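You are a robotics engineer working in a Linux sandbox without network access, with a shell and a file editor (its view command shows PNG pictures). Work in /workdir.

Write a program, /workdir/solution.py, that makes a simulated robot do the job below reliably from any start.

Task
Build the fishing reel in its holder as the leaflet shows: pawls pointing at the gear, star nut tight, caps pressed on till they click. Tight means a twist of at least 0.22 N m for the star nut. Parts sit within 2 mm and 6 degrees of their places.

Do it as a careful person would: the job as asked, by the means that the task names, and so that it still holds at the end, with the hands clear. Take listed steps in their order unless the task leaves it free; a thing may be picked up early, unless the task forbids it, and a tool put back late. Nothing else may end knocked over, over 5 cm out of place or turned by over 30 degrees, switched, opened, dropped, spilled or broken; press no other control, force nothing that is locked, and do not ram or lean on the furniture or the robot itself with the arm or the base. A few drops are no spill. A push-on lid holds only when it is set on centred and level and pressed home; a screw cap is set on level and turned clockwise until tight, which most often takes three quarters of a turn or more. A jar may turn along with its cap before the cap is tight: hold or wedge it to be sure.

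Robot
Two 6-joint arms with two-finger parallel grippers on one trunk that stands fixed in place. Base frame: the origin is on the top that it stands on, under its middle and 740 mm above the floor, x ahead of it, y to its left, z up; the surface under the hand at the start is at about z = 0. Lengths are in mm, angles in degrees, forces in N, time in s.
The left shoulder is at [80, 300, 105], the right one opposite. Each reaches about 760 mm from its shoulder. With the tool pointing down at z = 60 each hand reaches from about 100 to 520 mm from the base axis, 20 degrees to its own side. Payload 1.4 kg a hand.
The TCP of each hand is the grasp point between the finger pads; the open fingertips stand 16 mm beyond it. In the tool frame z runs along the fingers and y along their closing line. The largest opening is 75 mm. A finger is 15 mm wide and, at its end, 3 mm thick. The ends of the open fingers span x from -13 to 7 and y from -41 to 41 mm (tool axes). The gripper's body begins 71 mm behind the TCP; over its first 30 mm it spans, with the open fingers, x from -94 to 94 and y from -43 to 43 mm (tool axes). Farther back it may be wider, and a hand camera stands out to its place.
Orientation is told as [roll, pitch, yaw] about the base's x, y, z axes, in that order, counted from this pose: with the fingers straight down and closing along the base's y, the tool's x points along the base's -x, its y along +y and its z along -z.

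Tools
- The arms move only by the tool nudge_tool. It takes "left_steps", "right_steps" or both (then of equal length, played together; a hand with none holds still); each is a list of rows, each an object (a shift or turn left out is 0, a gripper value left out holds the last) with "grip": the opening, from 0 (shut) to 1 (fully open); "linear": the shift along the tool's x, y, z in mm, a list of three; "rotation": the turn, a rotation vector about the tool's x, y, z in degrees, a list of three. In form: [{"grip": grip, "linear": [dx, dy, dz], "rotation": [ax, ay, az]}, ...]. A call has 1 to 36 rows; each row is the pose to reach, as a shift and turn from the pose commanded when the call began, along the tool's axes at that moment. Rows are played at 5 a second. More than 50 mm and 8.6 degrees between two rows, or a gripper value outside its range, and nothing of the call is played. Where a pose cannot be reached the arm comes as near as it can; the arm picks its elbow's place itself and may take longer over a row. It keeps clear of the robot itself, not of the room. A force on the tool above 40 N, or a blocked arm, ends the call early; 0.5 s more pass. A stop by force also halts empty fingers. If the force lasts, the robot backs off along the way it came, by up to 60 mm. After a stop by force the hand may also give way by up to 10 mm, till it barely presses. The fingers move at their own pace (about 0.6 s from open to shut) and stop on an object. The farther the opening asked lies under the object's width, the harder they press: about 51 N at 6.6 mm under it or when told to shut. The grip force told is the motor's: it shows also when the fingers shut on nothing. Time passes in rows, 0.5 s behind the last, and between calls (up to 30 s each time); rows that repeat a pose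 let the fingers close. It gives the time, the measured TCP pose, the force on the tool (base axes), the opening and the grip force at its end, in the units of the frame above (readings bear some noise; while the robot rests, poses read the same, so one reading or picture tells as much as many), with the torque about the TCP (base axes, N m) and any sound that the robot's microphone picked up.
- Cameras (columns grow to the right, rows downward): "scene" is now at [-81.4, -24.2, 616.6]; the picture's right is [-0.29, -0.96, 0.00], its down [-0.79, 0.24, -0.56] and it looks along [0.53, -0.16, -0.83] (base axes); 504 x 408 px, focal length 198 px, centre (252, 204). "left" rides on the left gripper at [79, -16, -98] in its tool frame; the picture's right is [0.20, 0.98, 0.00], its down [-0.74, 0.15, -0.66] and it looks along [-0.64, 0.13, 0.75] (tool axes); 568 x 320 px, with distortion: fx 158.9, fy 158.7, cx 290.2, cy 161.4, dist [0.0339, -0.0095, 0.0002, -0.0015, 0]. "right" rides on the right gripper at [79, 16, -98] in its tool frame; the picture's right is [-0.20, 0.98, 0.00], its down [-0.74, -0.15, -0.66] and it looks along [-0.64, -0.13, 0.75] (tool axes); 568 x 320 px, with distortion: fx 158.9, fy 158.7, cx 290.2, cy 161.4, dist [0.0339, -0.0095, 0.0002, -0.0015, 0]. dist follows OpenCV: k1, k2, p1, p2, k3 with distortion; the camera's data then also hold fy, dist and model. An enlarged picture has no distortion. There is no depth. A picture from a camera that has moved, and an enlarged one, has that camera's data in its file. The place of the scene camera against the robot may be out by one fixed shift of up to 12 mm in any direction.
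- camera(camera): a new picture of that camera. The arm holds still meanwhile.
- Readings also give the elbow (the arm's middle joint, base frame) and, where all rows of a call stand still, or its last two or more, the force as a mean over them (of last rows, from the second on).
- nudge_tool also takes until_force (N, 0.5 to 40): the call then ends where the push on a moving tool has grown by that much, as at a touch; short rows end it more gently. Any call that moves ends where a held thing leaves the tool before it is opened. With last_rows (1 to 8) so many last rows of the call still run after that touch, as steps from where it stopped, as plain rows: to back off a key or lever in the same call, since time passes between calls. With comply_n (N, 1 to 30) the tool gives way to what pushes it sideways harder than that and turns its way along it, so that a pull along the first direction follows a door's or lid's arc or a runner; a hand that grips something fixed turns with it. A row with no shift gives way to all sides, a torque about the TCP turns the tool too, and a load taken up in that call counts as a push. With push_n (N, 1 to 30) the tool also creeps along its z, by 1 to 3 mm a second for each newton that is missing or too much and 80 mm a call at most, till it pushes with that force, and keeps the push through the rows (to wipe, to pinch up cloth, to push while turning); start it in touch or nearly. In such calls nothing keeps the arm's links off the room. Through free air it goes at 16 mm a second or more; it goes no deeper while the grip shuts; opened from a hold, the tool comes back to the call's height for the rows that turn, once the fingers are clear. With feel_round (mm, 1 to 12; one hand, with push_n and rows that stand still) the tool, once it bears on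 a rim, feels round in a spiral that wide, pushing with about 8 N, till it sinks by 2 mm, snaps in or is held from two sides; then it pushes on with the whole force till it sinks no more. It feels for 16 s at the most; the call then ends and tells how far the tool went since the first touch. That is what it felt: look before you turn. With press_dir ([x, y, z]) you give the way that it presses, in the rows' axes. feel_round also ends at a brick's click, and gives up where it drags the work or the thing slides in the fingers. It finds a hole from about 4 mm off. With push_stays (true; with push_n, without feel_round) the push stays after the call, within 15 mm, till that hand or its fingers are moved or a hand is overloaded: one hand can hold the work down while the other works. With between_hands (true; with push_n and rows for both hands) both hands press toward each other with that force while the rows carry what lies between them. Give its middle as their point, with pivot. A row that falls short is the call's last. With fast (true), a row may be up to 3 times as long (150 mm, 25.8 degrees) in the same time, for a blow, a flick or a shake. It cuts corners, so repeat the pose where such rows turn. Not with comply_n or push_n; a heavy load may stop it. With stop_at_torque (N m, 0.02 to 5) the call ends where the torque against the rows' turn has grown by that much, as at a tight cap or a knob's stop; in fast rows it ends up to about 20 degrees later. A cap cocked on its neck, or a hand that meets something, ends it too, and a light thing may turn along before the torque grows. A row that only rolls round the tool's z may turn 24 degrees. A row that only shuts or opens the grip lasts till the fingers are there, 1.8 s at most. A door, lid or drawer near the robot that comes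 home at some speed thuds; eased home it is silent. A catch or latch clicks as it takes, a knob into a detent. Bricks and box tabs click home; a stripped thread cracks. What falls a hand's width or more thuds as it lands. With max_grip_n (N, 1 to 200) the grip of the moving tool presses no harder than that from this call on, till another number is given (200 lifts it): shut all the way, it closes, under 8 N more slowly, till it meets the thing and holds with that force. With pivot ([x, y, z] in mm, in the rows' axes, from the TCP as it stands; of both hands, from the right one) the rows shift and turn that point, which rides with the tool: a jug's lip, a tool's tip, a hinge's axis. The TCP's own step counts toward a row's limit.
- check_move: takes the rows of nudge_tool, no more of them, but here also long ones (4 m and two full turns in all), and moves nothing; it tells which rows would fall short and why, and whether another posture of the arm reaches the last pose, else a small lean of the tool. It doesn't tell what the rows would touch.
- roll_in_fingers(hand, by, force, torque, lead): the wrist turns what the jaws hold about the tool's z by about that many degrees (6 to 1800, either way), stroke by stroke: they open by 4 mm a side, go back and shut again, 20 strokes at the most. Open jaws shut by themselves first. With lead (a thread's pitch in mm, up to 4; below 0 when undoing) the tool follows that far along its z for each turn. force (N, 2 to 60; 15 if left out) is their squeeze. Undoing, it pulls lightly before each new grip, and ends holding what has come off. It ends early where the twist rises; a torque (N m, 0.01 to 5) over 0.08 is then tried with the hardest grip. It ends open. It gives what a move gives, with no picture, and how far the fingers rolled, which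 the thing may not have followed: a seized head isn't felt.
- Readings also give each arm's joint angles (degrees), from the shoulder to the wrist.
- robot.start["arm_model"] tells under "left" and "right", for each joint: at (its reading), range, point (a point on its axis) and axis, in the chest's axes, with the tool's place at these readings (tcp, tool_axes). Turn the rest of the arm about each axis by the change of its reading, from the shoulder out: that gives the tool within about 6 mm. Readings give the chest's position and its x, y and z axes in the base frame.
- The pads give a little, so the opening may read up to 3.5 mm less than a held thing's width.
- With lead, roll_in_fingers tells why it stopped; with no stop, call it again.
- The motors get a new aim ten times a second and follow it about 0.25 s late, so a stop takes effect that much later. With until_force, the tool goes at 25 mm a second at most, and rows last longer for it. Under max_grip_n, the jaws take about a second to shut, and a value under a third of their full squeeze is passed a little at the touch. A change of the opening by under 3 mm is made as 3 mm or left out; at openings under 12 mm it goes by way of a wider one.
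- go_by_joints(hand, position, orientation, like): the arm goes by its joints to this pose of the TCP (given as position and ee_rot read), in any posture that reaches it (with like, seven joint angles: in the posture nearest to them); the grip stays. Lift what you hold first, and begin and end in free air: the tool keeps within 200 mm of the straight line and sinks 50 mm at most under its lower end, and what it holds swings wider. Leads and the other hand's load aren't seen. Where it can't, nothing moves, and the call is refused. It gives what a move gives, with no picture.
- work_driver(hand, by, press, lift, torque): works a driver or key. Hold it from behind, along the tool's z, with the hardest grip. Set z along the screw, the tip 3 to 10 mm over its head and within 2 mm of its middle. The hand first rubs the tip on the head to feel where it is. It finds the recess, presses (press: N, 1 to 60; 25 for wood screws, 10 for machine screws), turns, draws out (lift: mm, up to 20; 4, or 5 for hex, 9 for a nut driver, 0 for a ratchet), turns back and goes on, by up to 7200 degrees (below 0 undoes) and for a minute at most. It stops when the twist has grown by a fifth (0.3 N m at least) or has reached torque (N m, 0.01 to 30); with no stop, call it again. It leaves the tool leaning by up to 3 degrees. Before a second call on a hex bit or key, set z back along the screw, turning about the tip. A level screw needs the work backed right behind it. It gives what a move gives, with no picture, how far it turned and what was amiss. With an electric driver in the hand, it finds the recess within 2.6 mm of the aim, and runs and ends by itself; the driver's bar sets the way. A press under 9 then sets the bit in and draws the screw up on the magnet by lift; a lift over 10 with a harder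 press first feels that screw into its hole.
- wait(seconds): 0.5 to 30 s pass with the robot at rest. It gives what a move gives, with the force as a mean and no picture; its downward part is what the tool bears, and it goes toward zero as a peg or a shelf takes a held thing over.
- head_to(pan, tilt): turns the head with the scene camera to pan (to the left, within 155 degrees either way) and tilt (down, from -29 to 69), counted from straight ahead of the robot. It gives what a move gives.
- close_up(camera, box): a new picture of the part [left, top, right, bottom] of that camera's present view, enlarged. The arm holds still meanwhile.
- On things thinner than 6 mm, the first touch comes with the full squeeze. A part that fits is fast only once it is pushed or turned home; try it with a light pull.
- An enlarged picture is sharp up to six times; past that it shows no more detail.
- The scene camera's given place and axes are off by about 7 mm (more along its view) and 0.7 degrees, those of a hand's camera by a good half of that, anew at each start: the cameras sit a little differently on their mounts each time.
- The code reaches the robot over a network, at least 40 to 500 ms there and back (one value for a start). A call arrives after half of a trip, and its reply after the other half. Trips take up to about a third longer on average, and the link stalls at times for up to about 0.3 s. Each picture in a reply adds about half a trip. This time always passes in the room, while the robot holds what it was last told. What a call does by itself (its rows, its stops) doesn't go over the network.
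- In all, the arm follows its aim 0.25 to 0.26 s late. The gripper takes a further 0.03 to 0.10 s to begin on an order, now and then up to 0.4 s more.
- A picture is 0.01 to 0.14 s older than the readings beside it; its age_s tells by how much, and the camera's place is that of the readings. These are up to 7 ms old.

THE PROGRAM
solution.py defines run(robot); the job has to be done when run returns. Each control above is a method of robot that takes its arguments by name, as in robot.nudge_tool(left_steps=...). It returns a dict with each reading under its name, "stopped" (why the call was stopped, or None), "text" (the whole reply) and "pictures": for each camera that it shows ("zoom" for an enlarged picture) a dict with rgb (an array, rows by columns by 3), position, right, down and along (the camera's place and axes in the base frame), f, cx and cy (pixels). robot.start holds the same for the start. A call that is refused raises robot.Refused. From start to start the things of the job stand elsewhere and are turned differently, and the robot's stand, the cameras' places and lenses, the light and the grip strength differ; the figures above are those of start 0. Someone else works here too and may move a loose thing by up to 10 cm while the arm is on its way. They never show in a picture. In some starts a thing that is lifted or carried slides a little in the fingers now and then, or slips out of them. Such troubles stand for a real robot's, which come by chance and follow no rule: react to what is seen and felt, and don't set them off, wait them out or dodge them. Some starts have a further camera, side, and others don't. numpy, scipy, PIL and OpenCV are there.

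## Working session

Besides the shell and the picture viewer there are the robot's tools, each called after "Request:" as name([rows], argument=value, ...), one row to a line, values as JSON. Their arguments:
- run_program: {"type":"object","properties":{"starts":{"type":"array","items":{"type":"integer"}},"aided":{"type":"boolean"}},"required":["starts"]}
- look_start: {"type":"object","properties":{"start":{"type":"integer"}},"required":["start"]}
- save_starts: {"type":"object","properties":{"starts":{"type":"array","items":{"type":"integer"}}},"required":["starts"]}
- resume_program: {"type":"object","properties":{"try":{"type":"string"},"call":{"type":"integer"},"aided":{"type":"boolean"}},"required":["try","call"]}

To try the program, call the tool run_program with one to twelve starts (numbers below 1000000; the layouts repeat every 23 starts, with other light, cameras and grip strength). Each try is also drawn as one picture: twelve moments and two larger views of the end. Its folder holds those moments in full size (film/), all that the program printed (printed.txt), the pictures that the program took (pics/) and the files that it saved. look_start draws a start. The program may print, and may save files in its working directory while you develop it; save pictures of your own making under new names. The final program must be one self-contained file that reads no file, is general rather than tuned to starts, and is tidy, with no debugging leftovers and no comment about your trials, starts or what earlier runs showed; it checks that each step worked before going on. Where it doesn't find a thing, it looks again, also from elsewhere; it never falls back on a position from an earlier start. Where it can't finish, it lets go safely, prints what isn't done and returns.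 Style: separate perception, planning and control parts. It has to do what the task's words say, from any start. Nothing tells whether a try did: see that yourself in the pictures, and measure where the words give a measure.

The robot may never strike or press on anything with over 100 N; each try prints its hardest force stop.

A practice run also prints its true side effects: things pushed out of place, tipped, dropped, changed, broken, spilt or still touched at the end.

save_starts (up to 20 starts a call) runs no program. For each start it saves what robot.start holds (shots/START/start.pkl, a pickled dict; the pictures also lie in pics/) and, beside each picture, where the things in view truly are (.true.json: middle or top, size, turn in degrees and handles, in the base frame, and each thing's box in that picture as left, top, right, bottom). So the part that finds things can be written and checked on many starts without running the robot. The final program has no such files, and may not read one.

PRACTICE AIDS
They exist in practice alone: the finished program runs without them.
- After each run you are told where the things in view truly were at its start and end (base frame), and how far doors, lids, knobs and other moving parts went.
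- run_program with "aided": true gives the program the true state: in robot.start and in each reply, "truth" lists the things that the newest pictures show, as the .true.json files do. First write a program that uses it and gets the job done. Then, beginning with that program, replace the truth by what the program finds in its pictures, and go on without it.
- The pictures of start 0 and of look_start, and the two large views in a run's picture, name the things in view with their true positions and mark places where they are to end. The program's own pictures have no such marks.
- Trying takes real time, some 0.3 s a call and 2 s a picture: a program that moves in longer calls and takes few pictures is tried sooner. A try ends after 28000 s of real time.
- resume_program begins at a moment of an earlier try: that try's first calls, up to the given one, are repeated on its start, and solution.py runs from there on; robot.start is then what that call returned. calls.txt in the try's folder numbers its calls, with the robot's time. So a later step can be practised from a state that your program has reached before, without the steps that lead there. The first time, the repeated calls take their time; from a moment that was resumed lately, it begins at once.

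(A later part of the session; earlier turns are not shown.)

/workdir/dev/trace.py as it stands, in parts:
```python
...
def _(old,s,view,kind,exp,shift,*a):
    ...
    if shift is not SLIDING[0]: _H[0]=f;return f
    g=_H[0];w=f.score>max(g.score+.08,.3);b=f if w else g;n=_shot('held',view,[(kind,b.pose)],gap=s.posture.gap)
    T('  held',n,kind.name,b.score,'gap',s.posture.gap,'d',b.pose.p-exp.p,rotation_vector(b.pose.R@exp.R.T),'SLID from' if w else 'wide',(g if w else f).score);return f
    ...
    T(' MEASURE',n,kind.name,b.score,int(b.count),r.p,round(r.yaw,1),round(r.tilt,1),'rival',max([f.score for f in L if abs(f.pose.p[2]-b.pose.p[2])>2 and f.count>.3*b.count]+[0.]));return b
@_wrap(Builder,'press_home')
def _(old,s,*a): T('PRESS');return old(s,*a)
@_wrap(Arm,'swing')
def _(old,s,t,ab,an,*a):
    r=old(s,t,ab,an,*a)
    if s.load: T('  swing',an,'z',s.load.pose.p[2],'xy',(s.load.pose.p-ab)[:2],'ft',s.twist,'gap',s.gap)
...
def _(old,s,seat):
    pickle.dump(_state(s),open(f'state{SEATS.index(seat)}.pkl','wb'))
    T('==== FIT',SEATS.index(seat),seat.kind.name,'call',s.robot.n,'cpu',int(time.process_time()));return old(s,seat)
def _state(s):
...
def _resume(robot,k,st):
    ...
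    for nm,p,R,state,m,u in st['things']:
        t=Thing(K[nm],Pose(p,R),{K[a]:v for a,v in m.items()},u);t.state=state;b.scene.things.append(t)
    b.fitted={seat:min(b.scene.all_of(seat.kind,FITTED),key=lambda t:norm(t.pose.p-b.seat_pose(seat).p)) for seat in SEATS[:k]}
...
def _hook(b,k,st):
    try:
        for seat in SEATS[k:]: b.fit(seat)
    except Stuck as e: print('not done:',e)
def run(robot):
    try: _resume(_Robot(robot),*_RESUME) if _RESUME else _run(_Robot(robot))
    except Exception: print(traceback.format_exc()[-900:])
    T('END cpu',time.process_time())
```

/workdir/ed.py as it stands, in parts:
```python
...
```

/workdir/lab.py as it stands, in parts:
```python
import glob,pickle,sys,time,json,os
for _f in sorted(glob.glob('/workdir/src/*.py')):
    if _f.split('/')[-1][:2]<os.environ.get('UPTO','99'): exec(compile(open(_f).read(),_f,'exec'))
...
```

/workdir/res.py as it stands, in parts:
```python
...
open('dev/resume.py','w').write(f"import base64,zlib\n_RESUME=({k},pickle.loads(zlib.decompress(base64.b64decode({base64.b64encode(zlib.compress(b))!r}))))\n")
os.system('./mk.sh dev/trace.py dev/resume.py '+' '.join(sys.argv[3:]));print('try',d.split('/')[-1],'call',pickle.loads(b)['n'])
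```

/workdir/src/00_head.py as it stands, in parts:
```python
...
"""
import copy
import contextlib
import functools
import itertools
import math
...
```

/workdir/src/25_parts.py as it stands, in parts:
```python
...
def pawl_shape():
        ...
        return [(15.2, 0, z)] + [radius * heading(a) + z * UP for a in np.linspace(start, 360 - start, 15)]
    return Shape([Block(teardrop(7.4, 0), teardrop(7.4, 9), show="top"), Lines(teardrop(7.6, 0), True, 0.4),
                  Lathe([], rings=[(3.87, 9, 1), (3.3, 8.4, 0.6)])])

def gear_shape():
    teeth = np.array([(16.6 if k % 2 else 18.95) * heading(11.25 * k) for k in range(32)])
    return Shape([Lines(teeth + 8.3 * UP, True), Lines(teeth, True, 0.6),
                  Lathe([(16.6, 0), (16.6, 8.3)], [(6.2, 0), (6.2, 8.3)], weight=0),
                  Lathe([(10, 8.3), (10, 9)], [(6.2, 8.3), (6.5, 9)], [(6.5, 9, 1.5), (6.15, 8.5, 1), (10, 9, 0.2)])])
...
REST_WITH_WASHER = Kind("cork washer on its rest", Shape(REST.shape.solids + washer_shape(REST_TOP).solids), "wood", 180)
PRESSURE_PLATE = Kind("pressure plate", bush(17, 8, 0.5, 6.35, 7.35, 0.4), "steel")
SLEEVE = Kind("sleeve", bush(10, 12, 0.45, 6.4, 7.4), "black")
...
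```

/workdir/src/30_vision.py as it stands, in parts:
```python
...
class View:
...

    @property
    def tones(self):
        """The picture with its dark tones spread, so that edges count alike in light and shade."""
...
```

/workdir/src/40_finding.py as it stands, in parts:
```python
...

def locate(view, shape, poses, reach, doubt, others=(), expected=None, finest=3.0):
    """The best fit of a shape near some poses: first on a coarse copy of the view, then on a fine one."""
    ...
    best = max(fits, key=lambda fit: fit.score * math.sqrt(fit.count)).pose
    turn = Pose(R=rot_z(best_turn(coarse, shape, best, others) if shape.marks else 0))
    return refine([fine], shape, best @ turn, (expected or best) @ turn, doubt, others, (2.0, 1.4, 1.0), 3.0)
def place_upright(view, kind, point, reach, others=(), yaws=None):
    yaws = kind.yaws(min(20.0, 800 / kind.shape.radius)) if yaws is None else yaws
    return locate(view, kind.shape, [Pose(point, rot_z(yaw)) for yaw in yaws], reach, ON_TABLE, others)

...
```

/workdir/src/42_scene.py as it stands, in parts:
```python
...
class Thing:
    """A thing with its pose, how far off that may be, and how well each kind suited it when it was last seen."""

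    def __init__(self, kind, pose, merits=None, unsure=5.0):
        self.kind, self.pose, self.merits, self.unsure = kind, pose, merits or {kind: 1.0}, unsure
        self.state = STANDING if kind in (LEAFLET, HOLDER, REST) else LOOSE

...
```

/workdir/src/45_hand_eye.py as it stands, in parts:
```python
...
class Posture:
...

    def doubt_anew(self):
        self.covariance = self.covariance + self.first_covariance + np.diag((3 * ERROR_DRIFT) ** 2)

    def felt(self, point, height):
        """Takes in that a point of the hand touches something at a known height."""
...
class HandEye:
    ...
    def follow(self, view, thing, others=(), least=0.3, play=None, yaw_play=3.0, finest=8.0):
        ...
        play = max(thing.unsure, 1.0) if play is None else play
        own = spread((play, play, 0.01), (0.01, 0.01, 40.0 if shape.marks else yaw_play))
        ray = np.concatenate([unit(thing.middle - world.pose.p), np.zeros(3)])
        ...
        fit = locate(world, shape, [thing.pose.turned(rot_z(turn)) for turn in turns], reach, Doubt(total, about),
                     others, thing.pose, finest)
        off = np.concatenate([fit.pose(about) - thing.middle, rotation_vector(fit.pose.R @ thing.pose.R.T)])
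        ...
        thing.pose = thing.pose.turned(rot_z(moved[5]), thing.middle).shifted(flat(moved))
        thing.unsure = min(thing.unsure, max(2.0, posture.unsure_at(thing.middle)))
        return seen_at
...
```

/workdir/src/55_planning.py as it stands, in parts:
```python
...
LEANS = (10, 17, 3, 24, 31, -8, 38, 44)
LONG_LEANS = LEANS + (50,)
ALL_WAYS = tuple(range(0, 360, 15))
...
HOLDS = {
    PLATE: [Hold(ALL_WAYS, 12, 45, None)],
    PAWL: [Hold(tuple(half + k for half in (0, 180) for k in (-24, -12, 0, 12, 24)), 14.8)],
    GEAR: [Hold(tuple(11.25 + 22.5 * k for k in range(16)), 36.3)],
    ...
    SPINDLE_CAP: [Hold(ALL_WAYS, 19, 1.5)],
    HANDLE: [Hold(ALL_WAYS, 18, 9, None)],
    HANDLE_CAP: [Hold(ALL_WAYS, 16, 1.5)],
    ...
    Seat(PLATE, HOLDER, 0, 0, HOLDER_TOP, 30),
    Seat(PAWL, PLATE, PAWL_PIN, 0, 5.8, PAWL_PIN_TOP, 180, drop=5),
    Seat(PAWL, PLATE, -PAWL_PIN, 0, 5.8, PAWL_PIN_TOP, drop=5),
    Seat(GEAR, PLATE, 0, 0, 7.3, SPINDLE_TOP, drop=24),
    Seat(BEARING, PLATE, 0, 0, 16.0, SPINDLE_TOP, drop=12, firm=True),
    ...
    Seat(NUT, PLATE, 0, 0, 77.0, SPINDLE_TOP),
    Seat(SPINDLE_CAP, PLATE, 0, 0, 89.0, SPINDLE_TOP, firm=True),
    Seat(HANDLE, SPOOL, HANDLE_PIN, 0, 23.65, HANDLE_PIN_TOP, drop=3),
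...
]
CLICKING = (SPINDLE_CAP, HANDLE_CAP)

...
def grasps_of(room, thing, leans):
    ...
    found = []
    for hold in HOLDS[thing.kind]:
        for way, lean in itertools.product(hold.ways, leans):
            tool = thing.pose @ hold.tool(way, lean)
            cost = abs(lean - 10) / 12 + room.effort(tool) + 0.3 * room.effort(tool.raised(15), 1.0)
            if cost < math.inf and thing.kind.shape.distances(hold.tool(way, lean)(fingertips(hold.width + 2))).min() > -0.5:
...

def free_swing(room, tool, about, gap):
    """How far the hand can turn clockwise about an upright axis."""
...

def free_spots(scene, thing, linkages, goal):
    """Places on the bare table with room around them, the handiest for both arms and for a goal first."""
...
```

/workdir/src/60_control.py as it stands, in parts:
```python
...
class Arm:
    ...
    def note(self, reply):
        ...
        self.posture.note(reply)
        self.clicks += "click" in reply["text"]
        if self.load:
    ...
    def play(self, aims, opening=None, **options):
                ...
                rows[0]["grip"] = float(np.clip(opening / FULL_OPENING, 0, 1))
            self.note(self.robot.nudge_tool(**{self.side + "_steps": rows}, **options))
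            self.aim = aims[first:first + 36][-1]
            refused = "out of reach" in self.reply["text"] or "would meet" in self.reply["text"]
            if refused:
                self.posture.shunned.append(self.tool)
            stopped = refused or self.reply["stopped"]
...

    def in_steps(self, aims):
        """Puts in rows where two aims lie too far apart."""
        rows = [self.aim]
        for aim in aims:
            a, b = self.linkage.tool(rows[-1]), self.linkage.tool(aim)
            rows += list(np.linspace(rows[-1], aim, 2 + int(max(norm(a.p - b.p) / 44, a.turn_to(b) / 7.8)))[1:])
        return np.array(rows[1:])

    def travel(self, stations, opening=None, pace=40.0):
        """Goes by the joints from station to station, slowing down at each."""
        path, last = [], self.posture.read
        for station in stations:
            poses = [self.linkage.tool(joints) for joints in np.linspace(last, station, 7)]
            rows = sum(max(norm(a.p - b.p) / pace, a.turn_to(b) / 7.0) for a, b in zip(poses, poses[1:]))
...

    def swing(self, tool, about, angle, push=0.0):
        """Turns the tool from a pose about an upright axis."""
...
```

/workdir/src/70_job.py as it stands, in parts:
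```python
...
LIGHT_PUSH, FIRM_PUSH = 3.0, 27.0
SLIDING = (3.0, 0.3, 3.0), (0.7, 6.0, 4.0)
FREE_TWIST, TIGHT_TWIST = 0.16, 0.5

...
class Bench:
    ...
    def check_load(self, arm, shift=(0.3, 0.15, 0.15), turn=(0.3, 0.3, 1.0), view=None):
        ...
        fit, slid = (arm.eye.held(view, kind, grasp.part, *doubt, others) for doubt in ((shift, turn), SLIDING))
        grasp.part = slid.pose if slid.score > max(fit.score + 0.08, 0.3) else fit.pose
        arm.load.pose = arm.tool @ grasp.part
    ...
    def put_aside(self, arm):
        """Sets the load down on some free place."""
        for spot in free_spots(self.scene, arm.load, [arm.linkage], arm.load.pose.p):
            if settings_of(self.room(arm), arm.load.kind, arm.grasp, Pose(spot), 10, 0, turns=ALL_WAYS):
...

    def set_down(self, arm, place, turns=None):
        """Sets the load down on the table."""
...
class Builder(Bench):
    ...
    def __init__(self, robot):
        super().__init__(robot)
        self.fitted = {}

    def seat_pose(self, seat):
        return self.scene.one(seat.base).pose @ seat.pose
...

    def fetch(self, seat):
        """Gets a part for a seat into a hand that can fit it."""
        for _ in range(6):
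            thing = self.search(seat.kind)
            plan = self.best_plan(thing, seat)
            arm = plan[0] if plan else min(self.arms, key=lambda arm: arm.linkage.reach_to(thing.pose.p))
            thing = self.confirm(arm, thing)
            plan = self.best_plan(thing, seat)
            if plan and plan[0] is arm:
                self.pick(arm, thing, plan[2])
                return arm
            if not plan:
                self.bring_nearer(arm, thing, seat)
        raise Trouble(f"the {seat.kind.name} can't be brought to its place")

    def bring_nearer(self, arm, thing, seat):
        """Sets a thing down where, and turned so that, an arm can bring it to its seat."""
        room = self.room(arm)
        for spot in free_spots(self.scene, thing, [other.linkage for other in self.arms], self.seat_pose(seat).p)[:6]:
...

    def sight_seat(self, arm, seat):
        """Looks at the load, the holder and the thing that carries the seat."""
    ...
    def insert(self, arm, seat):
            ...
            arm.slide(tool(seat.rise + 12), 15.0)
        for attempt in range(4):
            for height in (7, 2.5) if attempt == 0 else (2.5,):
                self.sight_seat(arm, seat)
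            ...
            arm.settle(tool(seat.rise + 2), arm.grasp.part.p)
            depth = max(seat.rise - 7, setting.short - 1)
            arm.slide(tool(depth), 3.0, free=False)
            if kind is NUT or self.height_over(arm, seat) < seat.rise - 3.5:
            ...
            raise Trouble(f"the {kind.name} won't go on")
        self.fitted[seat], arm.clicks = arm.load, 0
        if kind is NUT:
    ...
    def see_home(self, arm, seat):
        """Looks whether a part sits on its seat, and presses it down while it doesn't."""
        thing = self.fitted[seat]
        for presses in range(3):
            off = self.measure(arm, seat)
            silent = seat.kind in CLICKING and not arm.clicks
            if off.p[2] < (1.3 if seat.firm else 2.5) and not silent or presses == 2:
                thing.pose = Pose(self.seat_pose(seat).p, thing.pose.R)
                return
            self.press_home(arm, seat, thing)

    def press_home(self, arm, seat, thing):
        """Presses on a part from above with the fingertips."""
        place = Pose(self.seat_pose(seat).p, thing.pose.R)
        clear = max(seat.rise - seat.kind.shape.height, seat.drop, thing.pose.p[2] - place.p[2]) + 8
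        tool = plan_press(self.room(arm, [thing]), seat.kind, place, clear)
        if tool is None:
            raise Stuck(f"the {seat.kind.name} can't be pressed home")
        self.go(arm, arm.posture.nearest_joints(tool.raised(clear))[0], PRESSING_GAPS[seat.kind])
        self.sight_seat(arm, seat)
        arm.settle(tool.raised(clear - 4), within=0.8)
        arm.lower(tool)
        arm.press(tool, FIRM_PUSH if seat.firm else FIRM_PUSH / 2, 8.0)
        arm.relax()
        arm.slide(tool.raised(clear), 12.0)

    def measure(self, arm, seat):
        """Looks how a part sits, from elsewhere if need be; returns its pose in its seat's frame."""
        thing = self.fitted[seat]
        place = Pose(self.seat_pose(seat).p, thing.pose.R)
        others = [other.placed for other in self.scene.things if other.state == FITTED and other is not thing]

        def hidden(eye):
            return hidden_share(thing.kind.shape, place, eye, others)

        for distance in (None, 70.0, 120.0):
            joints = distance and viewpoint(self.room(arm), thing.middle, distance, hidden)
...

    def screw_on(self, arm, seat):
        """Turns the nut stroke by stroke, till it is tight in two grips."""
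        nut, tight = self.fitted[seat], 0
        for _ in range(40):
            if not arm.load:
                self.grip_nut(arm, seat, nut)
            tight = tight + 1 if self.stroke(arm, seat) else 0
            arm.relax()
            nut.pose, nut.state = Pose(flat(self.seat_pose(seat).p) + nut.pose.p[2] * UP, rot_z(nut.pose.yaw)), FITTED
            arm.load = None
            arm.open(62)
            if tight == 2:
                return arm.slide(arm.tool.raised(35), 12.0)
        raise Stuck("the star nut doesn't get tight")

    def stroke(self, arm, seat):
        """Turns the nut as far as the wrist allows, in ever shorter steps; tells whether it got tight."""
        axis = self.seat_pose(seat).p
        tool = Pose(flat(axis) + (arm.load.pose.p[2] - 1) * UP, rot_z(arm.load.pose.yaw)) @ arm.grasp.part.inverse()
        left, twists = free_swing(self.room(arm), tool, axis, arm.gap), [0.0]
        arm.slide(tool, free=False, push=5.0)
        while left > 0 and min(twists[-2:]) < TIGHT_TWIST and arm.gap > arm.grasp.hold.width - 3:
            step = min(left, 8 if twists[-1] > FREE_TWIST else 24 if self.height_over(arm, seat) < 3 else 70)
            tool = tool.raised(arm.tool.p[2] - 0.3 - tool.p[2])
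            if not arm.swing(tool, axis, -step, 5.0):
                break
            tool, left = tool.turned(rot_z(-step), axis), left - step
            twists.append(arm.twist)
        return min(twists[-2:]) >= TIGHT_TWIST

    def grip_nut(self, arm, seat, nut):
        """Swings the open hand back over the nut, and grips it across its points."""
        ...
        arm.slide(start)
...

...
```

```bash
cd /workdir && cat > /tmp/e2.py <<'EOF'
import sys; sys.path.insert(0,'/workdir')
from ed import *
sub('00','import copy\nimport contextlib\n','import contextlib\nimport copy\n')
sub('25','(16.6 if k % 2 else 18.95)','(16.85 if k % 2 else 19.25)')
sub('25','Lathe([(16.6, 0), (16.6, 8.3)]','Lathe([(16.85, 0), (16.85, 8.3)]')
sub('25','bush(17, 8, 0.5, 6.35, 7.35, 0.4)','bush(17.15, 8, 0.5, 6.4, 7.4, 0.4)')
sub('25','Block(teardrop(7.4, 0), teardrop(7.4, 9), show="top"), Lines(teardrop(7.6, 0), True, 0.4)','Block(teardrop(7.3, 0), teardrop(7.3, 9), show="top"), Lines(teardrop(7.5, 0), True, 0.4)')
sub('25','rings=[(3.87, 9, 1), (3.3, 8.4, 0.6)]','rings=[(3.83, 9, 1), (3.27, 8.4, 0.6)]')
sub('55','Seat(GEAR, PLATE, 0, 0, 7.3,','Seat(GEAR, PLATE, 0, 0, 7.0,')
sub('55','(-24, -12, 0, 12, 24)), 14.8)]','(-24, -12, 0, 12, 24)), 14.8, 3.0)]')
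sub('55','180, drop=5),','180, drop=2),')
sub('55','PAWL_PIN_TOP, drop=5),','PAWL_PIN_TOP, drop=2),')
sub('55','0, 0, 89.0, SPINDLE_TOP','0, 0, 90.3, SPINDLE_TOP')
sub('70','SLIDING = (3.0, 0.3, 3.0), (0.7, 6.0, 4.0)','SLIDING = (0.7, 0.3, 4.0), (0.7, 6.0, 4.0)')
sub('70','fit.score + 0.08','fit.score + 0.12');sub('dev/trace.py','g.score+.08','g.score+.12')
sub('60','self.clicks += "click" in reply["text"]','self.clicks += any(sound in reply["text"] for sound in ("click", "snap"))')
# the turn of a marked thing is scanned only while it is not known
sub('40','def locate(view, shape, poses, reach, doubt, others=(), expected=None, finest=3.0):','def locate(view, shape, poses, reach, doubt, others=(), expected=None, finest=3.0, any_turn=False):')
sub('40','if shape.marks else 0))','if any_turn and shape.marks else 0))')
sub('40','for yaw in yaws], reach, ON_TABLE, others)','for yaw in yaws], reach, ON_TABLE, others, any_turn=True)')
sub('45','40.0 if shape.marks else yaw_play))','40.0 if shape.marks and thing.turned else yaw_play))')
sub('45','others, thing.pose, finest)','others, thing.pose, finest, thing.turned)')
sub('45','        thing.unsure = min(thing.unsure, max(2.0, posture.unsure_at(thing.middle)))','        thing.unsure, thing.turned = min(thing.unsure, max(2.0, posture.unsure_at(thing.middle))), False')
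sub('42','''how far off that may be, and how well each kind suited it when it was last seen."""''','''how far off that may be, whether it may have been turned, and how well each kind suits it."""''')
sub('42','''        self.state = STANDING if''','''        self.turned = True
        self.state = STANDING if''')
sub('dev/trace.py',"t.state=state;","t.state=state;t.turned=state==LOOSE or k in(11,12) and nm=='spool';")
between('45','    def doubt_anew','    def felt','')
# rows
between('60','    def in_steps','    def travel','''    def in_steps(self, aims):
        """Puts in rows where two aims lie too far apart."""
        rows = [self.aim]
        for aim in aims:
            for count in itertools.count(2):
                between = np.linspace(rows[-1], aim, count)
                poses = [self.linkage.tool(joints) for joints in between]
                if all(norm(a.p - b.p) < 46 and a.turn_to(b) < 8 for a, b in zip(poses, poses[1:])):
                    break
            rows += list(between[1:])
        return np.array(rows[1:])

''')
sub('60','''            self.note(self.robot.nudge_tool(**{self.side + "_steps": rows}, **options))
''','''            try:
                self.note(self.robot.nudge_tool(**{self.side + "_steps": rows}, **options))
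            except self.robot.Refused as refusal:
                raise Trouble(f"a move was refused: {refusal}") from None
''')
between('60','    def swing','    @property\n    def twist','''    def swing(self, tool, about, angle, push=0.0, **options):
        """Turns the tool from a pose about an upright axis."""
        angles = np.linspace(0, angle, 1 + math.ceil(abs(angle) / 7.5))[1:]
        path = [self.posture.nearest_joints(tool.turned(rot_z(a), about))[0] for a in angles]
        return not path or self.follow(path, push=push, **options)

''')
sub('70','FREE_TWIST, TIGHT_TWIST = 0.16, 0.5','FREE_TWIST, TIGHT_TWIST = 0.14, 0.42')
sub('70','''        self.fitted = {}
''','''        self.fitted = {}
        self.twist, self.tight_grips = 0.0, 0
''')
between('70','    def screw_on','    def fit(self','''    def screw_on(self, arm, seat):
        """Turns the nut stroke by stroke, till it is tight in two grips."""
        nut = self.fitted[seat]
        for _ in range(40):
            if not arm.load:
                self.grip_nut(arm, seat, nut)
            self.tight_grips = self.tight_grips + 1 if self.stroke(arm, seat) else 0
            arm.relax()
            nut.pose, nut.state = Pose(flat(self.seat_pose(seat).p) + nut.pose.p[2] * UP, rot_z(nut.pose.yaw)), FITTED
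            arm.load = None
            arm.open(62)
            if self.tight_grips == 2:
                self.scene.one(SPOOL).turned = True
                arm.slide(arm.tool.raised(35), 12.0)
                if self.measure(arm, seat).p[2] > 2.5:
                    raise Stuck("the star nut jams on the thread")
                return
        raise Stuck("the star nut doesn't get tight")

    def stroke(self, arm, seat):
        """Turns the nut as far as the wrist allows, by short steps once it resists; tells whether it got tight."""
        axis = self.seat_pose(seat).p
        tool = Pose(flat(axis) + (arm.load.pose.p[2] - 1) * UP, rot_z(arm.load.pose.yaw)) @ arm.grasp.part.inverse()
        left, twists = free_swing(self.room(arm), tool, axis, arm.gap), [0.0, 0.0]
        arm.slide(tool, free=False, push=5.0)
        while left > 0 and min(twists[-2:]) < TIGHT_TWIST and twists[-1] < 1.5 * TIGHT_TWIST:
            snug = self.twist > FREE_TWIST
            step = min(left, 3 if snug else 24 if self.height_over(arm, seat) < 2.5 else 75)
            tool = tool.raised(arm.tool.p[2] - 0.3 - tool.p[2])
            if not arm.swing(tool, axis, -step, 5.0, **{} if snug else {"stop_at_torque": 0.3}):
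                self.twist = TIGHT_TWIST
                return False
            tool, left = tool.turned(rot_z(-step), axis), left - step
            twists.append(arm.twist)
            self.twist = max(arm.twist, 0.9 * self.twist)
        return twists[-1] >= TIGHT_TWIST

    def grip_nut(self, arm, seat, nut):
        """Swings the open hand back over the nut, and grips it across its points."""
        room, grasps = self.room(arm), [Grasp(SPANNER_HOLD, way, 0) for way in SPANNER_HOLD.ways]
        for _ in range(3):
            axis, yaw = nut.pose.p, nut.pose.yaw
            grasp = max(grasps, key=lambda grasp: free_swing(room, nut.pose @ grasp.part.inverse(), axis, 62))
            above = (nut.pose @ grasp.part.inverse()).raised(6)
            if norm(flat(arm.tool.p - axis)) > 15:
                self.go(arm, arm.posture.nearest_joints(above.raised(30))[0], 62)
            angle = arm.posture.read[5] - arm.posture.nearest_joints(above)[0][5]
            arm.slide(above.turned(rot_z(-angle), axis), opening=62)
            arm.swing(above.turned(rot_z(-angle), axis), axis, angle)
            self.measure(arm, seat)
            nut.pose = Pose(nut.pose.p, rot_z(yaw + wrap(nut.pose.yaw - yaw, NUT.period)))
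            if abs(wrap(nut.pose.yaw - yaw)) < 8 and norm(flat(arm.tool.p - axis)) < 15:
                break
        else:
            raise Trouble("the star nut can't be gripped")
        arm.slide(nut.pose @ grasp.part.inverse(), opening=52)
        arm.settle(nut.pose @ grasp.part.inverse(), within=0.8, tries=2)
        arm.close(200.0)
        part = arm.tool.inverse() @ nut.pose
        grasp.part = part.shifted([0, -part.p[1], 0])
        arm.load, arm.grasp, nut.state = nut, grasp, HELD

''')
sub('dev/trace.py',"def _(old,s,t,ab,an,*a):\n    r=old(s,t,ab,an,*a)","def _(old,s,t,ab,an,*a,**k):\n    r=old(s,t,ab,an,*a,**k)")
EOF
python3 /tmp/e2.py && ./mk.sh dev/trace.py && cat lab.py | head -60 && cat > t50.py <<'EOF'
from lab import *
b=load_state('025_start28',8)
arm=b.arms[1] if b.arms[1].side=='right' else b.arms[0]
t=b.scene.loose(PRESSURE_PLATE)[0];print(t.pose.p,arm.linkage.reach_to(t.pose.p))
room=b.room(arm)
print([(round(c,1),g.way,g.lean) for c,g in grasps_of(room,t,LONG_LEANS)][:8])
for c,g in grasps_of(room,t,LONG_LEANS)[:5]: print(crowding(room,t,g))
print(free_spots(b.scene,t,[a.linkage for a in b.arms],b.seat_pose(SEATS[8]).p)[:6])
# sign of roll vs yaw
q=arm.posture.read.copy();p=Pose((350,-200,120),tool_axes(20,0));print(arm.posture.nearest_joints(p)[0][5],arm.posture.nearest_joints(p.turned(rot_z(30)))[0][5])
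EOF
python3 t50.py
```

```text
2684 solution.py
import glob,pickle,sys,time,json,os
for _f in sorted(glob.glob('/workdir/src/*.py')):
    if _f.split('/')[-1][:2]<os.environ.get('UPTO','99'): exec(compile(open(_f).read(),_f,'exec'))
from mont import mont
np.set_printoptions(precision=2,suppress=True,linewidth=160)
def draw(view,shape,pose,others=(),gain=1.0,up=1,im=None,col=(0,255,255),spacing=5):
    if im is None:
        im=(255*(view.rgb[:,:,::-1]/255.)**(1/gain)).astype('u1').copy()
        if up!=1: im=cv2.resize(im,None,fx=up,fy=up,interpolation=cv2.INTER_CUBIC)
    for u,v in view.outline(shape,pose,spacing,others)[1]:
        cv2.circle(im,(int(((u+.5)*up-.5)*16),int(((v+.5)*up-.5)*16)),8,col,-1,cv2.LINE_AA,4)
    return im
def tagged(run):
    L=pickle.load(open(run+'/log.pkl','rb'));out=[]
    for e in L:
        if e[0]=='go': rd=e[-1];side=e[1]
        if e[0]=='tag': out.append(dict(name=e[1],P=e[2],rd=rd,side=side,pics=[],run=run))
        if e[0]=='pic' and e[2] is not None and out: out[-1]['pics'].append(e[-1]['pictures']['zoom'])
    return out
def toolpose(r,s):
    e=r[s+'_ee_rot'];return Pose(r[s+'_position'],rot_z(e[2])@rot_y(e[1])@rot_x(e[0])@TOOL_DOWN)
def undist(p,z=2):
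    K=np.array([[p['f'],0,p['cx']-.5],[0,p['fy'],p['cy']-.5],[0,0,1]]);K2=np.array([[p['f']*z,0,283.5],[0,p['f']*z,119.5],[0,0,1]])
    m=cv2.initUndistortRectifyMap(K,np.array(p['dist'],float),None,K2,(568,320),cv2.CV_32FC1)
    return dict(p,rgb=cv2.remap(p['rgb'],*m,cv2.INTER_CUBIC),f=p['f']*z,cx=284,cy=120)
NAMES={'reel back plate':'plate','check pawl':'pawl','ratchet gear':'gear','ball bearing':'bearing','line spool':'spool','cork washer':'washer','pressure plate':'pplate','spacer sleeve':'sleeve','reel handle':'handle','line guard':'guard','star nut':'star','spindle cap':'scap','handle cap':'hcap'}
def truth(s):
    th={}
    for f in glob.glob(f'/workdir/shots/{s}/pics/*.true.json'):
        for t in json.load(open(f))['things']: th[(t['name'],tuple(t['centre']))]=t
    return list(th.values())
def unpack(e):
    rgb=cv2.imdecode(e['png'],1)[:,:,::-1].copy()
    return View(rgb,e['f'],e['centre'],Pose(*e['pose']),(),cv2.imdecode(e['filled'],0)>0)
def loadlog(run): return pickle.load(open(run+'/log.pkl','rb'))
try: KINDS={'reel back plate':PLATE,'check pawl':PAWL,'ratchet gear':GEAR,'ball bearing':BEARING,'line spool':SPOOL,'cork washer':WASHER,'pressure plate':PRESSURE_PLATE,'spacer sleeve':SLEEVE,'reel handle':HANDLE,'line guard':GUARD,'star nut':NUT,'spindle cap':SPINDLE_CAP,'handle cap':HANDLE_CAP,'washer rest':REST}
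except NameError: pass
def detect_all(v):
    F=Finder(v);res=[]
    for k,r in((HOLDER,85),(PLATE,60),(SPOOL,54)):
        g=F.large(k,(300,0),700,r)
        if g and g.merit>0.25: F.explain(k.shape,g.pose,4);res.append(g)
    return res+F.small()
def true_view(v,T,res=None,tol=60):
    from scipy.optimize import least_squares
    res=res or detect_all(v);A=[];B=[]
    for g in res:
        if g.merit<.45 or g.kind in(HOLDER,PLATE,PAWL): continue
        kk=REST if g.kind is REST_WITH_WASHER else g.kind
        c=[np.array(t['centre']) for t in T if KINDS.get(t['name']) is kk]
        if not c: continue
        c=min(c,key=lambda c:norm(flat(c-g.pose.p)));z=kk.shape.height*.75
        if norm(flat(c-g.pose.p))<tol: A.append(v.project(g.pose.p+z*UP));B.append(flat(c)+z*UP)
    A=np.array(A);B=np.array(B)
    def mv(x):
        w=copy.copy(v);w.pose=v.pose.turned(rotation(x[3:])).shifted(x[:3]);return w
    r=least_squares(lambda x:np.r_[(mv(x).project(B)-A).ravel()/.7,x/[10,10,10,2,2,2]],np.zeros(6),loss='soft_l1')
    return mv(r.x),r.x,np.abs(r.fun[:-6]).mean()*.7,len(A)
def topview(v,x0,x1,y0,y1,z=0,k=2,grid=20):
    G=np.dstack(np.meshgrid(np.arange(x0,x1,1/k),np.arange(y1,y0,-1/k),[z]));im=cv2.remap(v.rgb[:,:,::-1],v.project(G).astype('f4'),None,cv2.INTER_CUBIC)
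[ 644.18 -595.42    0.  ] 654.6298558285704
[(np.float64(3.4), 330, 50), (np.float64(3.7), 345, 50), (np.float64(3.9), 315, 50), (np.float64(4.2), 0, 50)]
inf
inf
inf
inf
[array([ 290., -330.,    0.]), array([ 330., -370.,    0.]), array([ 280., -380.,    0.]), array([280., -20.,   0.]), array([ 290., -430.,    0.]), array([300.,  30.,   0.])]
-2.7200111255199664 -29.182147420318476
```

```bash
cd /workdir && sed -n '/def load_state/,$p' lab.py && sed -n '/^def tool_axes/,/^class/p;/def links/,/def tool/p' src/15_kinematics.py && grep -n "JOINTS\|FOREARM" src/15_kinematics.py | head -5; cat >> t50.py <<'EOF'
for lean in (38,44,47,50,53):
  g=Grasp(HOLDS[PRESSURE_PLATE][0],330,lean);tool=t.pose@g.part.inverse()
  print(lean,room.effort(tool),room.around_hand(tool,46,2.5),room.around_arm(room.posture.nearest_joints(tool)[0]),tool(lens_of(-1)),tool(camera_shape(-1).corners)[:,2].min(),tool(hand_shape(46).pieces[-1])[:,2].min())
print([(x.kind.name,x.pose.p[:2].astype(int).tolist()) for x in b.scene.near(t.pose.p,250)])
EOF
python3 t50.py | tail -6
```

```text
def load_state(run,k):
    st=pickle.load(open(glob.glob(f'/workdir/runs/{run}*/state{k}.pkl')[0],'rb'));b=Builder(FakeRobot());K=allkinds()
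    for nm,p,R,state,m,u in st['things']:
        t=Thing(K[nm],Pose(p,R),{K[a]:v for a,v in m.items()},u);t.state=state;b.scene.things.append(t)
    b.scene.bare,b.scene.foreign,b.scene.searched=st['maps'];b.scene.map_clutter()
    for a,x in zip(b.arms,st['arms']):
        a.aim,a.trail,a.posture.errors,a.posture.covariance=x[:4];a.posture.read=a.aim.copy();a.eye.mount=Pose(*x[4:6])
    return b
def tool_axes(direction, lean=0.0, roll=0.0):
    """Fingers down with the camera looking along a compass direction, then leant that way, then rolled."""
    return rot_z(direction) @ rot_y(-lean) @ rot_z(roll) @ TOOL_DOWN


class Linkage:
    def links(self, q):
        """The arm from the shoulder to the back of the hand, as rods."""
        shoulder, elbow, pitch, wrist, tool = self.chain(q)
        bend = elbow + 60 * rot_z(q[0]) @ rot_y(q[1] + q[2] - 90)[:, 2]
        return [Capsule(shoulder, elbow, 44), Capsule(elbow, bend, 50), Capsule(bend, pitch, 38),
                Capsule(pitch, wrist, 44), Capsule(wrist, wrist + 40 * tool.axis, 46)]

    def tool(self, q):
7:SHOULDER_OUT, UPPER_ARM, FOREARM, FOREARM_BEND, WRIST_LINK = 20.0, 264.0, 252.24, 13.76, 74.0
9:LOWEST_JOINTS = np.array([-148.0, -88.0, 2.0, -88.0, -88.0, -118.0])
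10:HIGHEST_JOINTS = np.array([148.0, 118.0, 175.0, 88.0, 88.0, 118.0])
31:        pitch = elbow + FOREARM * turn @ rot_y(q[1] + q[2] - FOREARM_BEND)[:, 2]
59:        bend = math.acos(np.clip((span ** 2 - UPPER_ARM ** 2 - FOREARM ** 2) / (2 * UPPER_ARM * FOREARM), -1, 1))
38 inf 5.882527091858719 61.0 [ 534.08 -511.85   46.  ] 25.154480009461054 59.07610819187087
44 0.9336051480206974 5.882527091858805 61.0 [ 531.25 -510.2    31.7 ] 10.699145094397078 53.58305286288275
47 0.06328207551797638 3.4175502343886706 61.0 [ 530.34 -509.68   24.4 ] 3.4175502343886706 50.61235410060254
50 0.06799111581569599 -3.873411893261178 61.0 [ 529.78 -509.35   17.05] -3.873411893261178 47.50293039375419
53 0.07256310428745924 -11.153757268149146 61.0 [ 529.56 -509.22    9.64] -11.153757268149146 44.26330445658476
[('pressure plate', [644, -595]), ('spindle cap', [658, -405]), ('star nut', [638, -340])]
```

```bash
cd /workdir && cat t42.py | head -40; sed -n '/class FakeRobot/,/def load_state/p' lab.py; ls *.pkl 2>/dev/null
```

```text
from lab import *
ims=[];k=.36
for s in [0,4,7,9,10,11,12,14,15,16,18,20]:
    im=np.full((int(1000*k),int(1500*k),3),255,'u1');P=lambda p:(int((750-p[1])*k),int((950-p[0])*k))
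    for y in(300,-300): cv2.circle(im,P((60,y)),15,(0,0,0),2);cv2.circle(im,P((60,y)),int(690*k),(200,200,200),1)
    for t in truth(s):
        c=np.array(t['centre']);sx,sy,sz=t['size'];box=np.array([P(c+rot_z(t.get('yaw',0))@[a*sx/2,b*sy/2,0]) for a,b in((1,1),(1,-1),(-1,-1),(-1,1))])
        part=t['name'] in NAMES
        cv2.polylines(im,[box],True,(0,0,255) if part else (255,0,0),1);cv2.putText(im,NAMES.get(t['name'],t['name'][:7])[:6],(P(c)[0]+5,P(c)[1]),0,.35,(0,90,0))
    cv2.putText(im,str(s),(5,20),0,.7,(0,0,0),2);ims.append(cv2.copyMakeBorder(im,1,1,1,1,0))
mont(ims,'v/a.png',3)
class FakeRobot:
    class Refused(Exception): pass
    def __init__(s,n=1): s.start=pickle.load(open(f'/workdir/shots/{n}/start.pkl','rb'))
def load_state(run,k):
```

```bash
cd /workdir && cat > /tmp/e3.py <<'EOF'
import sys; sys.path.insert(0,'/workdir')
from ed import *
sub('55','LONG_LEANS = LEANS + (50,)','LONG_LEANS = LEANS + (47, 50, 54, 58, 62)\nEASY_REACH = 640.0')
sub('55','PLATE: [Hold(ALL_WAYS, 12, 45, None)],','PLATE: [Hold(ALL_WAYS, 12, 45, None), Hold(ALL_WAYS, 12, 56, None)],')
sub('55','HANDLE: [Hold(ALL_WAYS, 18, 9, None)],','HANDLE: [Hold(ALL_WAYS, 18, 9, None), Hold(ALL_WAYS, 18, 16, None)],')
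sub('55','''    for hold in HOLDS[thing.kind]:
        for way, lean in itertools.product(hold.ways, leans):
            tool = thing.pose @ hold.tool(way, lean)
            cost = abs(lean - 10) / 12 +''','''    for rank, hold in enumerate(HOLDS[thing.kind]):
        for way, lean in itertools.product(hold.ways, leans):
            tool = thing.pose @ hold.tool(way, lean)
            cost = rank + abs(lean - 10) / 12 +''')
sub('55','def free_swing(','''class Stroke:
    """A pose of the shut hand on a thing, told from the thing's foot, and the shift that draws the thing along."""

    def __init__(self, tool, shift):
        self.tool, self.shift = tool, shift

    def poses(self, thing):
        return [self.tool.shifted(thing.pose.p + share * self.shift) for share in (0, 0.5, 1)]


def plan_stroke(room, thing):
    """How an arm can draw a far thing nearer, with the hand on its side and the fingertips over the thing; or None."""
    shape, linkage, options = thing.kind.shape, room.posture.linkage, []
    farthest = min(45.0, linkage.reach_to(thing.pose.p) - EASY_REACH + 20)
    for turn, lean, roll, beyond, length in itertools.product((0, -12, 12, -24, 24, -36, 36), range(40, 70, 3), (90, -90, 66, -66),
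                                                              (shape.radius + 3, 3.0), (farthest, farthest / 2)):
        direction = linkage.direction_to(thing.pose.p) + turn
        axes = tool_axes(direction, lean, roll)
        tool = Pose(beyond * heading(direction) - FINGERTIP * axes[:, 2], axes)
        stroke = Stroke(tool.raised(shape.height - 1.5 - lowest_point(Shape(finger_solids(0)[:1] + finger_solids(0)[6:7]), tool)[2]),
                        -length * heading(direction))
        cost = room.effort(stroke.poses(thing)[0]) + lean / 12 + (90 - abs(roll)) / 15 + 2 * (beyond < 4) + 2 * (length < farthest)
        if cost < math.inf:
            options.append((cost, stroke))
    for cost, stroke in sorted(options, key=lambda option: option[0]):
        load = (shape, stroke.poses(thing)[0].inverse() @ thing.pose)
        if all(room.around_hand(tool, 0, load=load) > 3 and room.around_arm(room.posture.nearest_joints(tool)[0]) > 3
               and room.effort(tool) < math.inf for tool in stroke.poses(thing)):
            return stroke
    return None


def free_swing(''')
sub('55','''def plan_stroke(room, thing):''','''def plan_stroke(room, thing):''')
sub('55','lowest_point(Shape(finger_solids(0)[:1] + finger_solids(0)[6:7]), tool)[2]),\n                        -length','tool(tips)[:, 2].min()), -length')
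sub('55','    farthest = min(45.0,','    tips = fingertips(0)[fingertips(0)[:, 2] > 0]\n    farthest = min(45.0,')
between('55','def free_spots',None,'''def free_spots(scene, thing, linkage, goal, reach=320.0, away_from=None):
    """Places on the bare table with room around them, at about some reach of an arm; the handiest first."""
    taken = ~ndimage.binary_closing(scene.bare, iterations=2) | scene.unknown
    for shape, pose in [(FEET, Pose())] + [other.placed for other in scene.things if other.state != HELD]:
        taken |= (shape.distances(pose.inverse()(CELLS.reshape(-1, 3))) < 6).reshape(taken.shape)
    room = CELL * ndimage.distance_transform_edt(~taken) - thing.kind.shape.radius

    def distances(point):
        return np.linalg.norm(CELLS - flat(point), axis=2)

    fitter = np.array([linkage.base[0], math.copysign(linkage.base[1], goal[1]), 0])
    cost = np.maximum(np.abs(distances(linkage.base) - reach) - 70, 0) + np.maximum(distances(fitter) - 450, 0)
    cost += 3 * np.maximum(55 - room, 0) + 0.1 * distances(goal)
    if away_from is not None:
        cost += 4 * np.maximum(300 - distances(away_from), 0)
    cost[room < 8] = math.inf
    spots = []
    while len(spots) < 10 and cost.min() < 600:
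        spots.append(CELLS.reshape(-1, 3)[cost.argmin()])
        cost[distances(spots[-1]) < 45] = math.inf
    return spots
''')
sub('55','CLICKING =','STEPS = SEATS[:5] + SEATS[1:3] + SEATS[5:]\nCLICKING =')
sub('55','STEPS = SEATS[:5] + SEATS[1:3] + SEATS[5:]\n','STEPS = SEATS[:5] + SEATS[1:3] + SEATS[5:]  # the pawls are checked once more before the spool hides them\n')
# bench
sub('70','free_spots(self.scene, arm.load, [arm.linkage], arm.load.pose.p)','free_spots(self.scene, arm.load, arm.linkage, arm.load.pose.p)')
sub('70','''    def set_down(self''','''    def carry_to(self, arm, thing, spots, suits=lambda pose: True):
        """Sets a thing down on the first of some spots where that can be done, turned so that it suits."""
        room = self.room(arm)
        if not any(crowding(room, thing, grasp) < math.inf for _, grasp in grasps_of(room, thing, LONG_LEANS)):
            return False
        for spot in spots:
            turns = with_twins(thing.kind, [turn for turn in thing.kind.yaws(45) if suits(Pose(spot, rot_z(turn)))])
            plan = turns and plan_move(room, thing, Pose(spot), 10, 0, LONG_LEANS, turns)
            if plan:
                self.pick(arm, thing, plan[1])
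                self.set_down(arm, Pose(spot), turns)
                return True
        return False

    def draw_in(self, arm, thing):
        """Draws a far thing nearer over the table, stroke by stroke; tells whether there was room for a stroke."""
        for count in range(6):
            stroke = arm.linkage.reach_to(thing.pose.p) > EASY_REACH and plan_stroke(self.room(arm, [thing]), thing)
            if not stroke:
                return count > 0
            self.go(arm, arm.posture.nearest_joints(stroke.poses(thing)[0].raised(22))[0], 0.0)
            for height in (14, 7):
                if not self.sight(arm, thing, 3.5):
                    raise Trouble(f"the {thing.kind.name} isn't where it was")
                arm.settle(stroke.poses(thing)[0].raised(height), within=1.5, tries=2)
            for tool in stroke.poses(thing)[::2]:
                arm.slide(tool, 5.0, free=False, push=LIGHT_PUSH)
            arm.slide(arm.tool.raised(20), free=False)
            thing.pose, thing.unsure = thing.pose.shifted(0.7 * stroke.shift), 12.0
            if not self.sight(arm, thing, 3.0, yaw_play=15.0):
                break
        return True

    def in_the_way(self, arm, thing):
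        """The loose thing that most keeps a hand from taking or drawing a thing, or None."""
        loose = [other for other in self.scene.near(thing.pose.p, 260, [thing]) if other.state == LOOSE and other.kind is not WASHER]
        room = self.room(arm, loose)
        grasp = next((grasp for _, grasp in grasps_of(room, thing, LONG_LEANS) if crowding(room, thing, grasp) < math.inf), None)
        stroke = None if grasp else plan_stroke(self.room(arm, loose + [thing]), thing)
        tools = [thing.pose @ grasp.part.inverse()] if grasp else stroke.poses(thing) if stroke else []
        shapes = hand_shape(round(grasp.opening) if grasp else 0), camera_shape(arm.linkage.sign)

        def distance(other):
            points = other.pose(other.kind.shape.cloud)
            return min([FAR] + [shape.distances(tool.inverse()(points)).min() for tool in tools for shape in shapes])

        return min((other for other in loose if distance(other) < 25), key=distance, default=None)

    def make_handy(self, arm, thing, goal, suits=lambda pose: True, away_from=None, depth=0):
        """Takes one step toward having a thing where it suits: carries it, draws it in, or clears its neighbour away."""
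        def spots(reach):
            return free_spots(self.scene, thing, arm.linkage, goal, reach, away_from)[:6]

        far = arm.linkage.reach_to(thing.pose.p) > 590
        if self.carry_to(arm, thing, spots(320), suits) or far and self.carry_to(arm, thing, spots(480)) or self.draw_in(arm, thing):
            return
        blocker = self.in_the_way(arm, thing)
        if blocker is None or depth > 2:
            raise Trouble(f"the {thing.kind.name} can't be taken")
        helper = min(self.arms, key=lambda arm: arm.linkage.reach_to(blocker.pose.p))
        self.make_handy(helper, self.confirm(helper, blocker), goal, away_from=thing.pose.p, depth=depth + 1)

    def set_down(self''')
between('70','    def fetch(self','    def sight_seat','''    def fetch(self, seat):
        """Gets a part for a seat into a hand that can fit it."""
        for _ in range(10):
            self.search(seat.kind)
            known = [thing for thing in self.scene.loose(seat.kind)[:seat.kind.count]]
            plans = {thing: self.best_plan(thing, seat) for thing in known if thing.merit > 0.8 * known[0].merit}
            thing = min(plans, key=lambda thing: plans[thing][1] if plans[thing] else WORST_PLAN)
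            arm = plans[thing][0] if plans[thing] else min(self.arms, key=lambda arm: arm.linkage.reach_to(thing.pose.p))
            thing = self.confirm(arm, thing)
            plan = self.best_plan(thing, seat)
            if plan and plan[0] is arm:
                self.pick(arm, thing, plan[2])
                return arm
            if not plan:
                self.make_handy(arm, thing, self.seat_pose(seat).p, lambda pose: self.best_plan(Thing(thing.kind, pose), seat))
        raise Trouble(f"the {seat.kind.name} can't be brought to its place")

''')
sub('70','known = [thing for thing in self.scene.loose(seat.kind)[:seat.kind.count]]','known = self.scene.loose(seat.kind)[:seat.kind.count]')
between('70','        for attempt in range(4):\n            for height','            depth = max','''        arm.clicks = 0
        for attempt, (ahead, aside) in enumerate(((0, 0), (0, 0), (1, 0), (-1, 0), (0, 1), (0, -1))):
            for height in (7, 2.5) if attempt == 0 else (2.5,):
                self.sight_seat(arm, seat)
                arm.slide(tool(seat.rise + height))
            self.sight_seat(arm, seat)
            trial = flat(arm.tool.R @ [ahead, aside, 0])
            arm.settle(tool(seat.rise + 2).shifted(trial), arm.grasp.part.p)
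''')
sub('70','arm.slide(tool(depth), 3.0, free=False)','arm.slide(tool(depth).shifted(trial), 3.0, free=False)')
sub('70','self.fitted[seat], arm.clicks = arm.load, 0','self.fitted[seat] = arm.load')
between('70','        thing = self.fitted[seat]\n        for presses','    def press_home','''        thing = self.fitted[seat]
        for tries_left in (2, 1, 0):
            off = self.measure(arm, seat)
            home = off.p[2] < 4.5 and arm.clicks if seat.kind in CLICKING else off.p[2] < (1.3 if seat.firm else 2.5)
            straight = seat.kind is not PAWL or abs(off.yaw) < 3
            if home and straight or not tries_left:
                break
            if home:
                self.straighten(arm, seat, off.yaw)
            else:
                self.press_home(arm, seat, thing)
        if not home and (off.p[2] > 3.5 or seat.kind in CLICKING):
            raise Stuck(f"the {seat.kind.name} doesn't go home")
        thing.pose = Pose(self.seat_pose(seat).p, thing.pose.R)

    def straighten(self, arm, seat, turned):
        """Grips a pawl on its pin and turns it back."""
        pawl = self.fitted[seat]
        pawl.pose = Pose(self.seat_pose(seat).p + 1.5 * UP, pawl.pose.R)
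        plan = plan_move(self.room(arm, [pawl]), pawl, self.seat_pose(seat).raised(1.5), 0, 0)
        if plan:
            grasp = plan[1]
            tool = pawl.pose @ grasp.part.inverse()
            self.go(arm, arm.posture.nearest_joints(tool.raised(14))[0], grasp.opening)
            self.sight_seat(arm, seat)
            tool = Pose(self.seat_pose(seat).p + 1.5 * UP, pawl.pose.R) @ grasp.part.inverse()
            for height in (8, 0):
                arm.settle(tool.raised(height), within=0.6)
            arm.close(200.0)
            arm.slide(arm.tool.turned(rot_z(-turned), self.seat_pose(seat).p), free=False)
            arm.open(grasp.opening)
            arm.slide(arm.tool.raised(14))

''')
sub('70','''        arm = self.arms[0]
        for _ in range(10):
            try:
                if seat not in self.fitted:
                    arm = next((arm for arm in self.arms if arm.load), None) or self.fetch(seat)
                    self.insert(arm, seat)
                return self.screw_on(arm, seat) if seat.kind is NUT else self.see_home(arm, seat)
''','''        for _ in range(10):
            try:
                if seat not in self.fitted:
                    self.fitter = next((arm for arm in self.arms if arm.load), None) or self.fetch(seat)
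                    self.insert(self.fitter, seat)
                return (self.screw_on if seat.kind is NUT else self.see_home)(self.fitter, seat)
''')
sub('70','''        self.fitted = {}
''','''        self.fitted, self.fitter = {}, None
''')
between('70','\n\ndef run(robot)',None,'''
    def finish(self):
        """Sets down what is still in a hand, and draws the arms aside."""
        for arm in sorted(self.arms, key=lambda arm: arm.load is None):
            for step in (self.put_aside, self.park) if arm.load else (self.park,):
                with contextlib.suppress(Trouble, Stuck):
                    step(arm)


def run(robot):
    builder, done = Builder(robot), 0
    try:
        builder.start()
        for seat in STEPS:
            builder.fit(seat)
            done = max(done, SEATS.index(seat) + 1)
        print("The reel is built.")
    except (Stuck, Trouble) as reason:
        print(f"Stopped: {reason}. Not done:", ", ".join(seat.kind.name for seat in SEATS[done:]))
    finally:
        builder.finish()
''')
sub('dev/trace.py',"    pickle.dump(_state(s),open(f'state{SEATS.index(seat)}.pkl','wb'))","    if seat not in s.fitted: pickle.dump(_state(s),open(f'state{SEATS.index(seat)}.pkl','wb'))")
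sub('dev/trace.py',"for seat in SEATS[k:]: b.fit(seat)\n    except Stuck as e: print('not done:',e)","b.fitter=b.arms[1]\n        for seat in STEPS[STEPS.index(SEATS[k]):]: b.fit(seat)\n    except Stuck as e: print('not done:',e)\n    b.finish()")
sub('dev/trace.py',"@_wrap(Builder,'press_home')","""@_wrap(Builder,'straighten')
def _(old,s,arm,seat,a): T('TURN',a);return old(s,arm,seat,a)
@_wrap(Bench,'in_the_way')
def _(old,s,arm,t): r=old(s,arm,t);T('DRAG blocker of',t.kind.name,r and r.kind.name);return r
_ps=plan_stroke
def plan_stroke(room,t):
    r=_ps(room,t);T('DRAG',t.kind.name,'r',int(room.posture.linkage.reach_to(t.pose.p)),r and ('lean',int(angle_between(r.tool.axis,-UP)),'q',room.posture.nearest_joints(r.poses(t)[0])[0].astype(int),'beyond',int(norm(flat(r.tool((0,0,16))))),'len',int(norm(r.shift))));return r
@_wrap(Builder,'press_home')""")
EOF
python3 /tmp/e3.py && ls exp && cat > exp/far.py <<'EOF'

def _run(robot):
    b=Builder(robot);b.start();pickle.dump(_state(b),open('state0.pkl','wb'))
    def reach(t): return min(a.linkage.reach_to(t.pose.p) for a in b.arms)
    for seat in SEATS:
        for _ in range(7):
            far=[t for t in b.scene.loose(seat.kind)[:seat.kind.count] if reach(t)>625]
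            if not far: break
            t=far[0];arm=min(b.arms,key=lambda a:a.linkage.reach_to(t.pose.p));T('==== FIT',SEATS.index(seat),t.kind.name,int(reach(t)))
            try:
                t=b.confirm(arm,t);b.make_handy(arm,t,b.scene.one(HOLDER).pose.p)
            except Trouble as e:
                print('trouble',e)
                for a in b.arms:
                    if a.load:
                        if isinstance(e,Slip): b.forget(a.load);a.load=None;a.slide(a.tool.raised(20))
                        else: b.put_aside(a)
                if "can't be taken" in str(e): break
    b.finish()
EOF
./mk.sh dev/trace.py exp/far.py && cat > t51.py <<'EOF'
from lab import *
b=load_state('025_start28',8);arm=b.arms[1]
t=b.scene.loose(PRESSURE_PLATE)[0]
for kind in (PRESSURE_PLATE,GEAR,SLEEVE,SPINDLE_CAP,HANDLE,GUARD,PLATE):
  o=[]
  for r in (650,665,680,700,720,735,750,760,770,780):
    t.kind=kind;t.merits={kind:1};t.pose=Pose(flat(arm.linkage.base)+r*heading(-35),rot_z(-35));t0=time.time();room=b.room(arm)
    g=next((g for _,g in grasps_of(room,t,LONG_LEANS) if crowding(room,t,g)<math.inf),None)
    s=None if g else plan_stroke(b.room(arm,[t]),t)
    o.append(f'{r}:'+(f'g{g.lean}' if g else f'd{angle_between(s.tool.axis,-UP):.0f}/{norm(flat(s.tool((0,0,16)))):.0f}/{room.posture.nearest_joints(s.poses(t)[0])[0][5]:.0f}' if s else '-'))
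  print(kind.name,*o,round(time.time()-t0,1))
EOF
python3 t51.py
```

```text
e1.py
e10.py
e11.py
e12.py
e13.py
e2.py
e3.py
e4.py
e5.py
e6.py
e7.py
e8.py
e9.py
2840 solution.py
pressure plate 650:g44 665:g47 680:d49/20/86 700:d55/20/87 720:d61/20/87 735:d61/3/87 750:d61/3/95 760:- 770:- 780:- 0.1
gear 650:g47 665:d43/20/86 680:d49/20/86 700:d55/20/87 720:d61/20/87 735:d64/20/94 750:d64/3/94 760:- 770:- 780:- 0.1
sleeve 650:g44 665:g47 680:d46/13/86 700:d52/13/87 720:d58/13/87 735:d64/13/87 750:d64/3/94 760:- 770:- 780:- 0.1
spindle cap 650:g44 665:g47 680:d46/13/86 700:d52/13/87 720:d58/13/87 735:d64/13/87 750:d64/3/94 760:- 770:- 780:- 0.1
handle 650:g47 665:g50 680:g54 700:d52/12/87 720:d58/12/87 735:d64/12/87 750:d67/12/93 760:d67/3/94 770:- 780:- 0.1
line guard 650:g47 665:g50 680:g54 700:g58 720:d64/28/87 735:d67/28/93 750:d67/3/87 760:d67/3/94 770:- 780:- 0.1
back plate 650:g47 665:g50 680:g54 700:g62 720:d61/3/87 735:d64/3/87 750:d67/3/94 760:- 770:- 780:- 0.1
```

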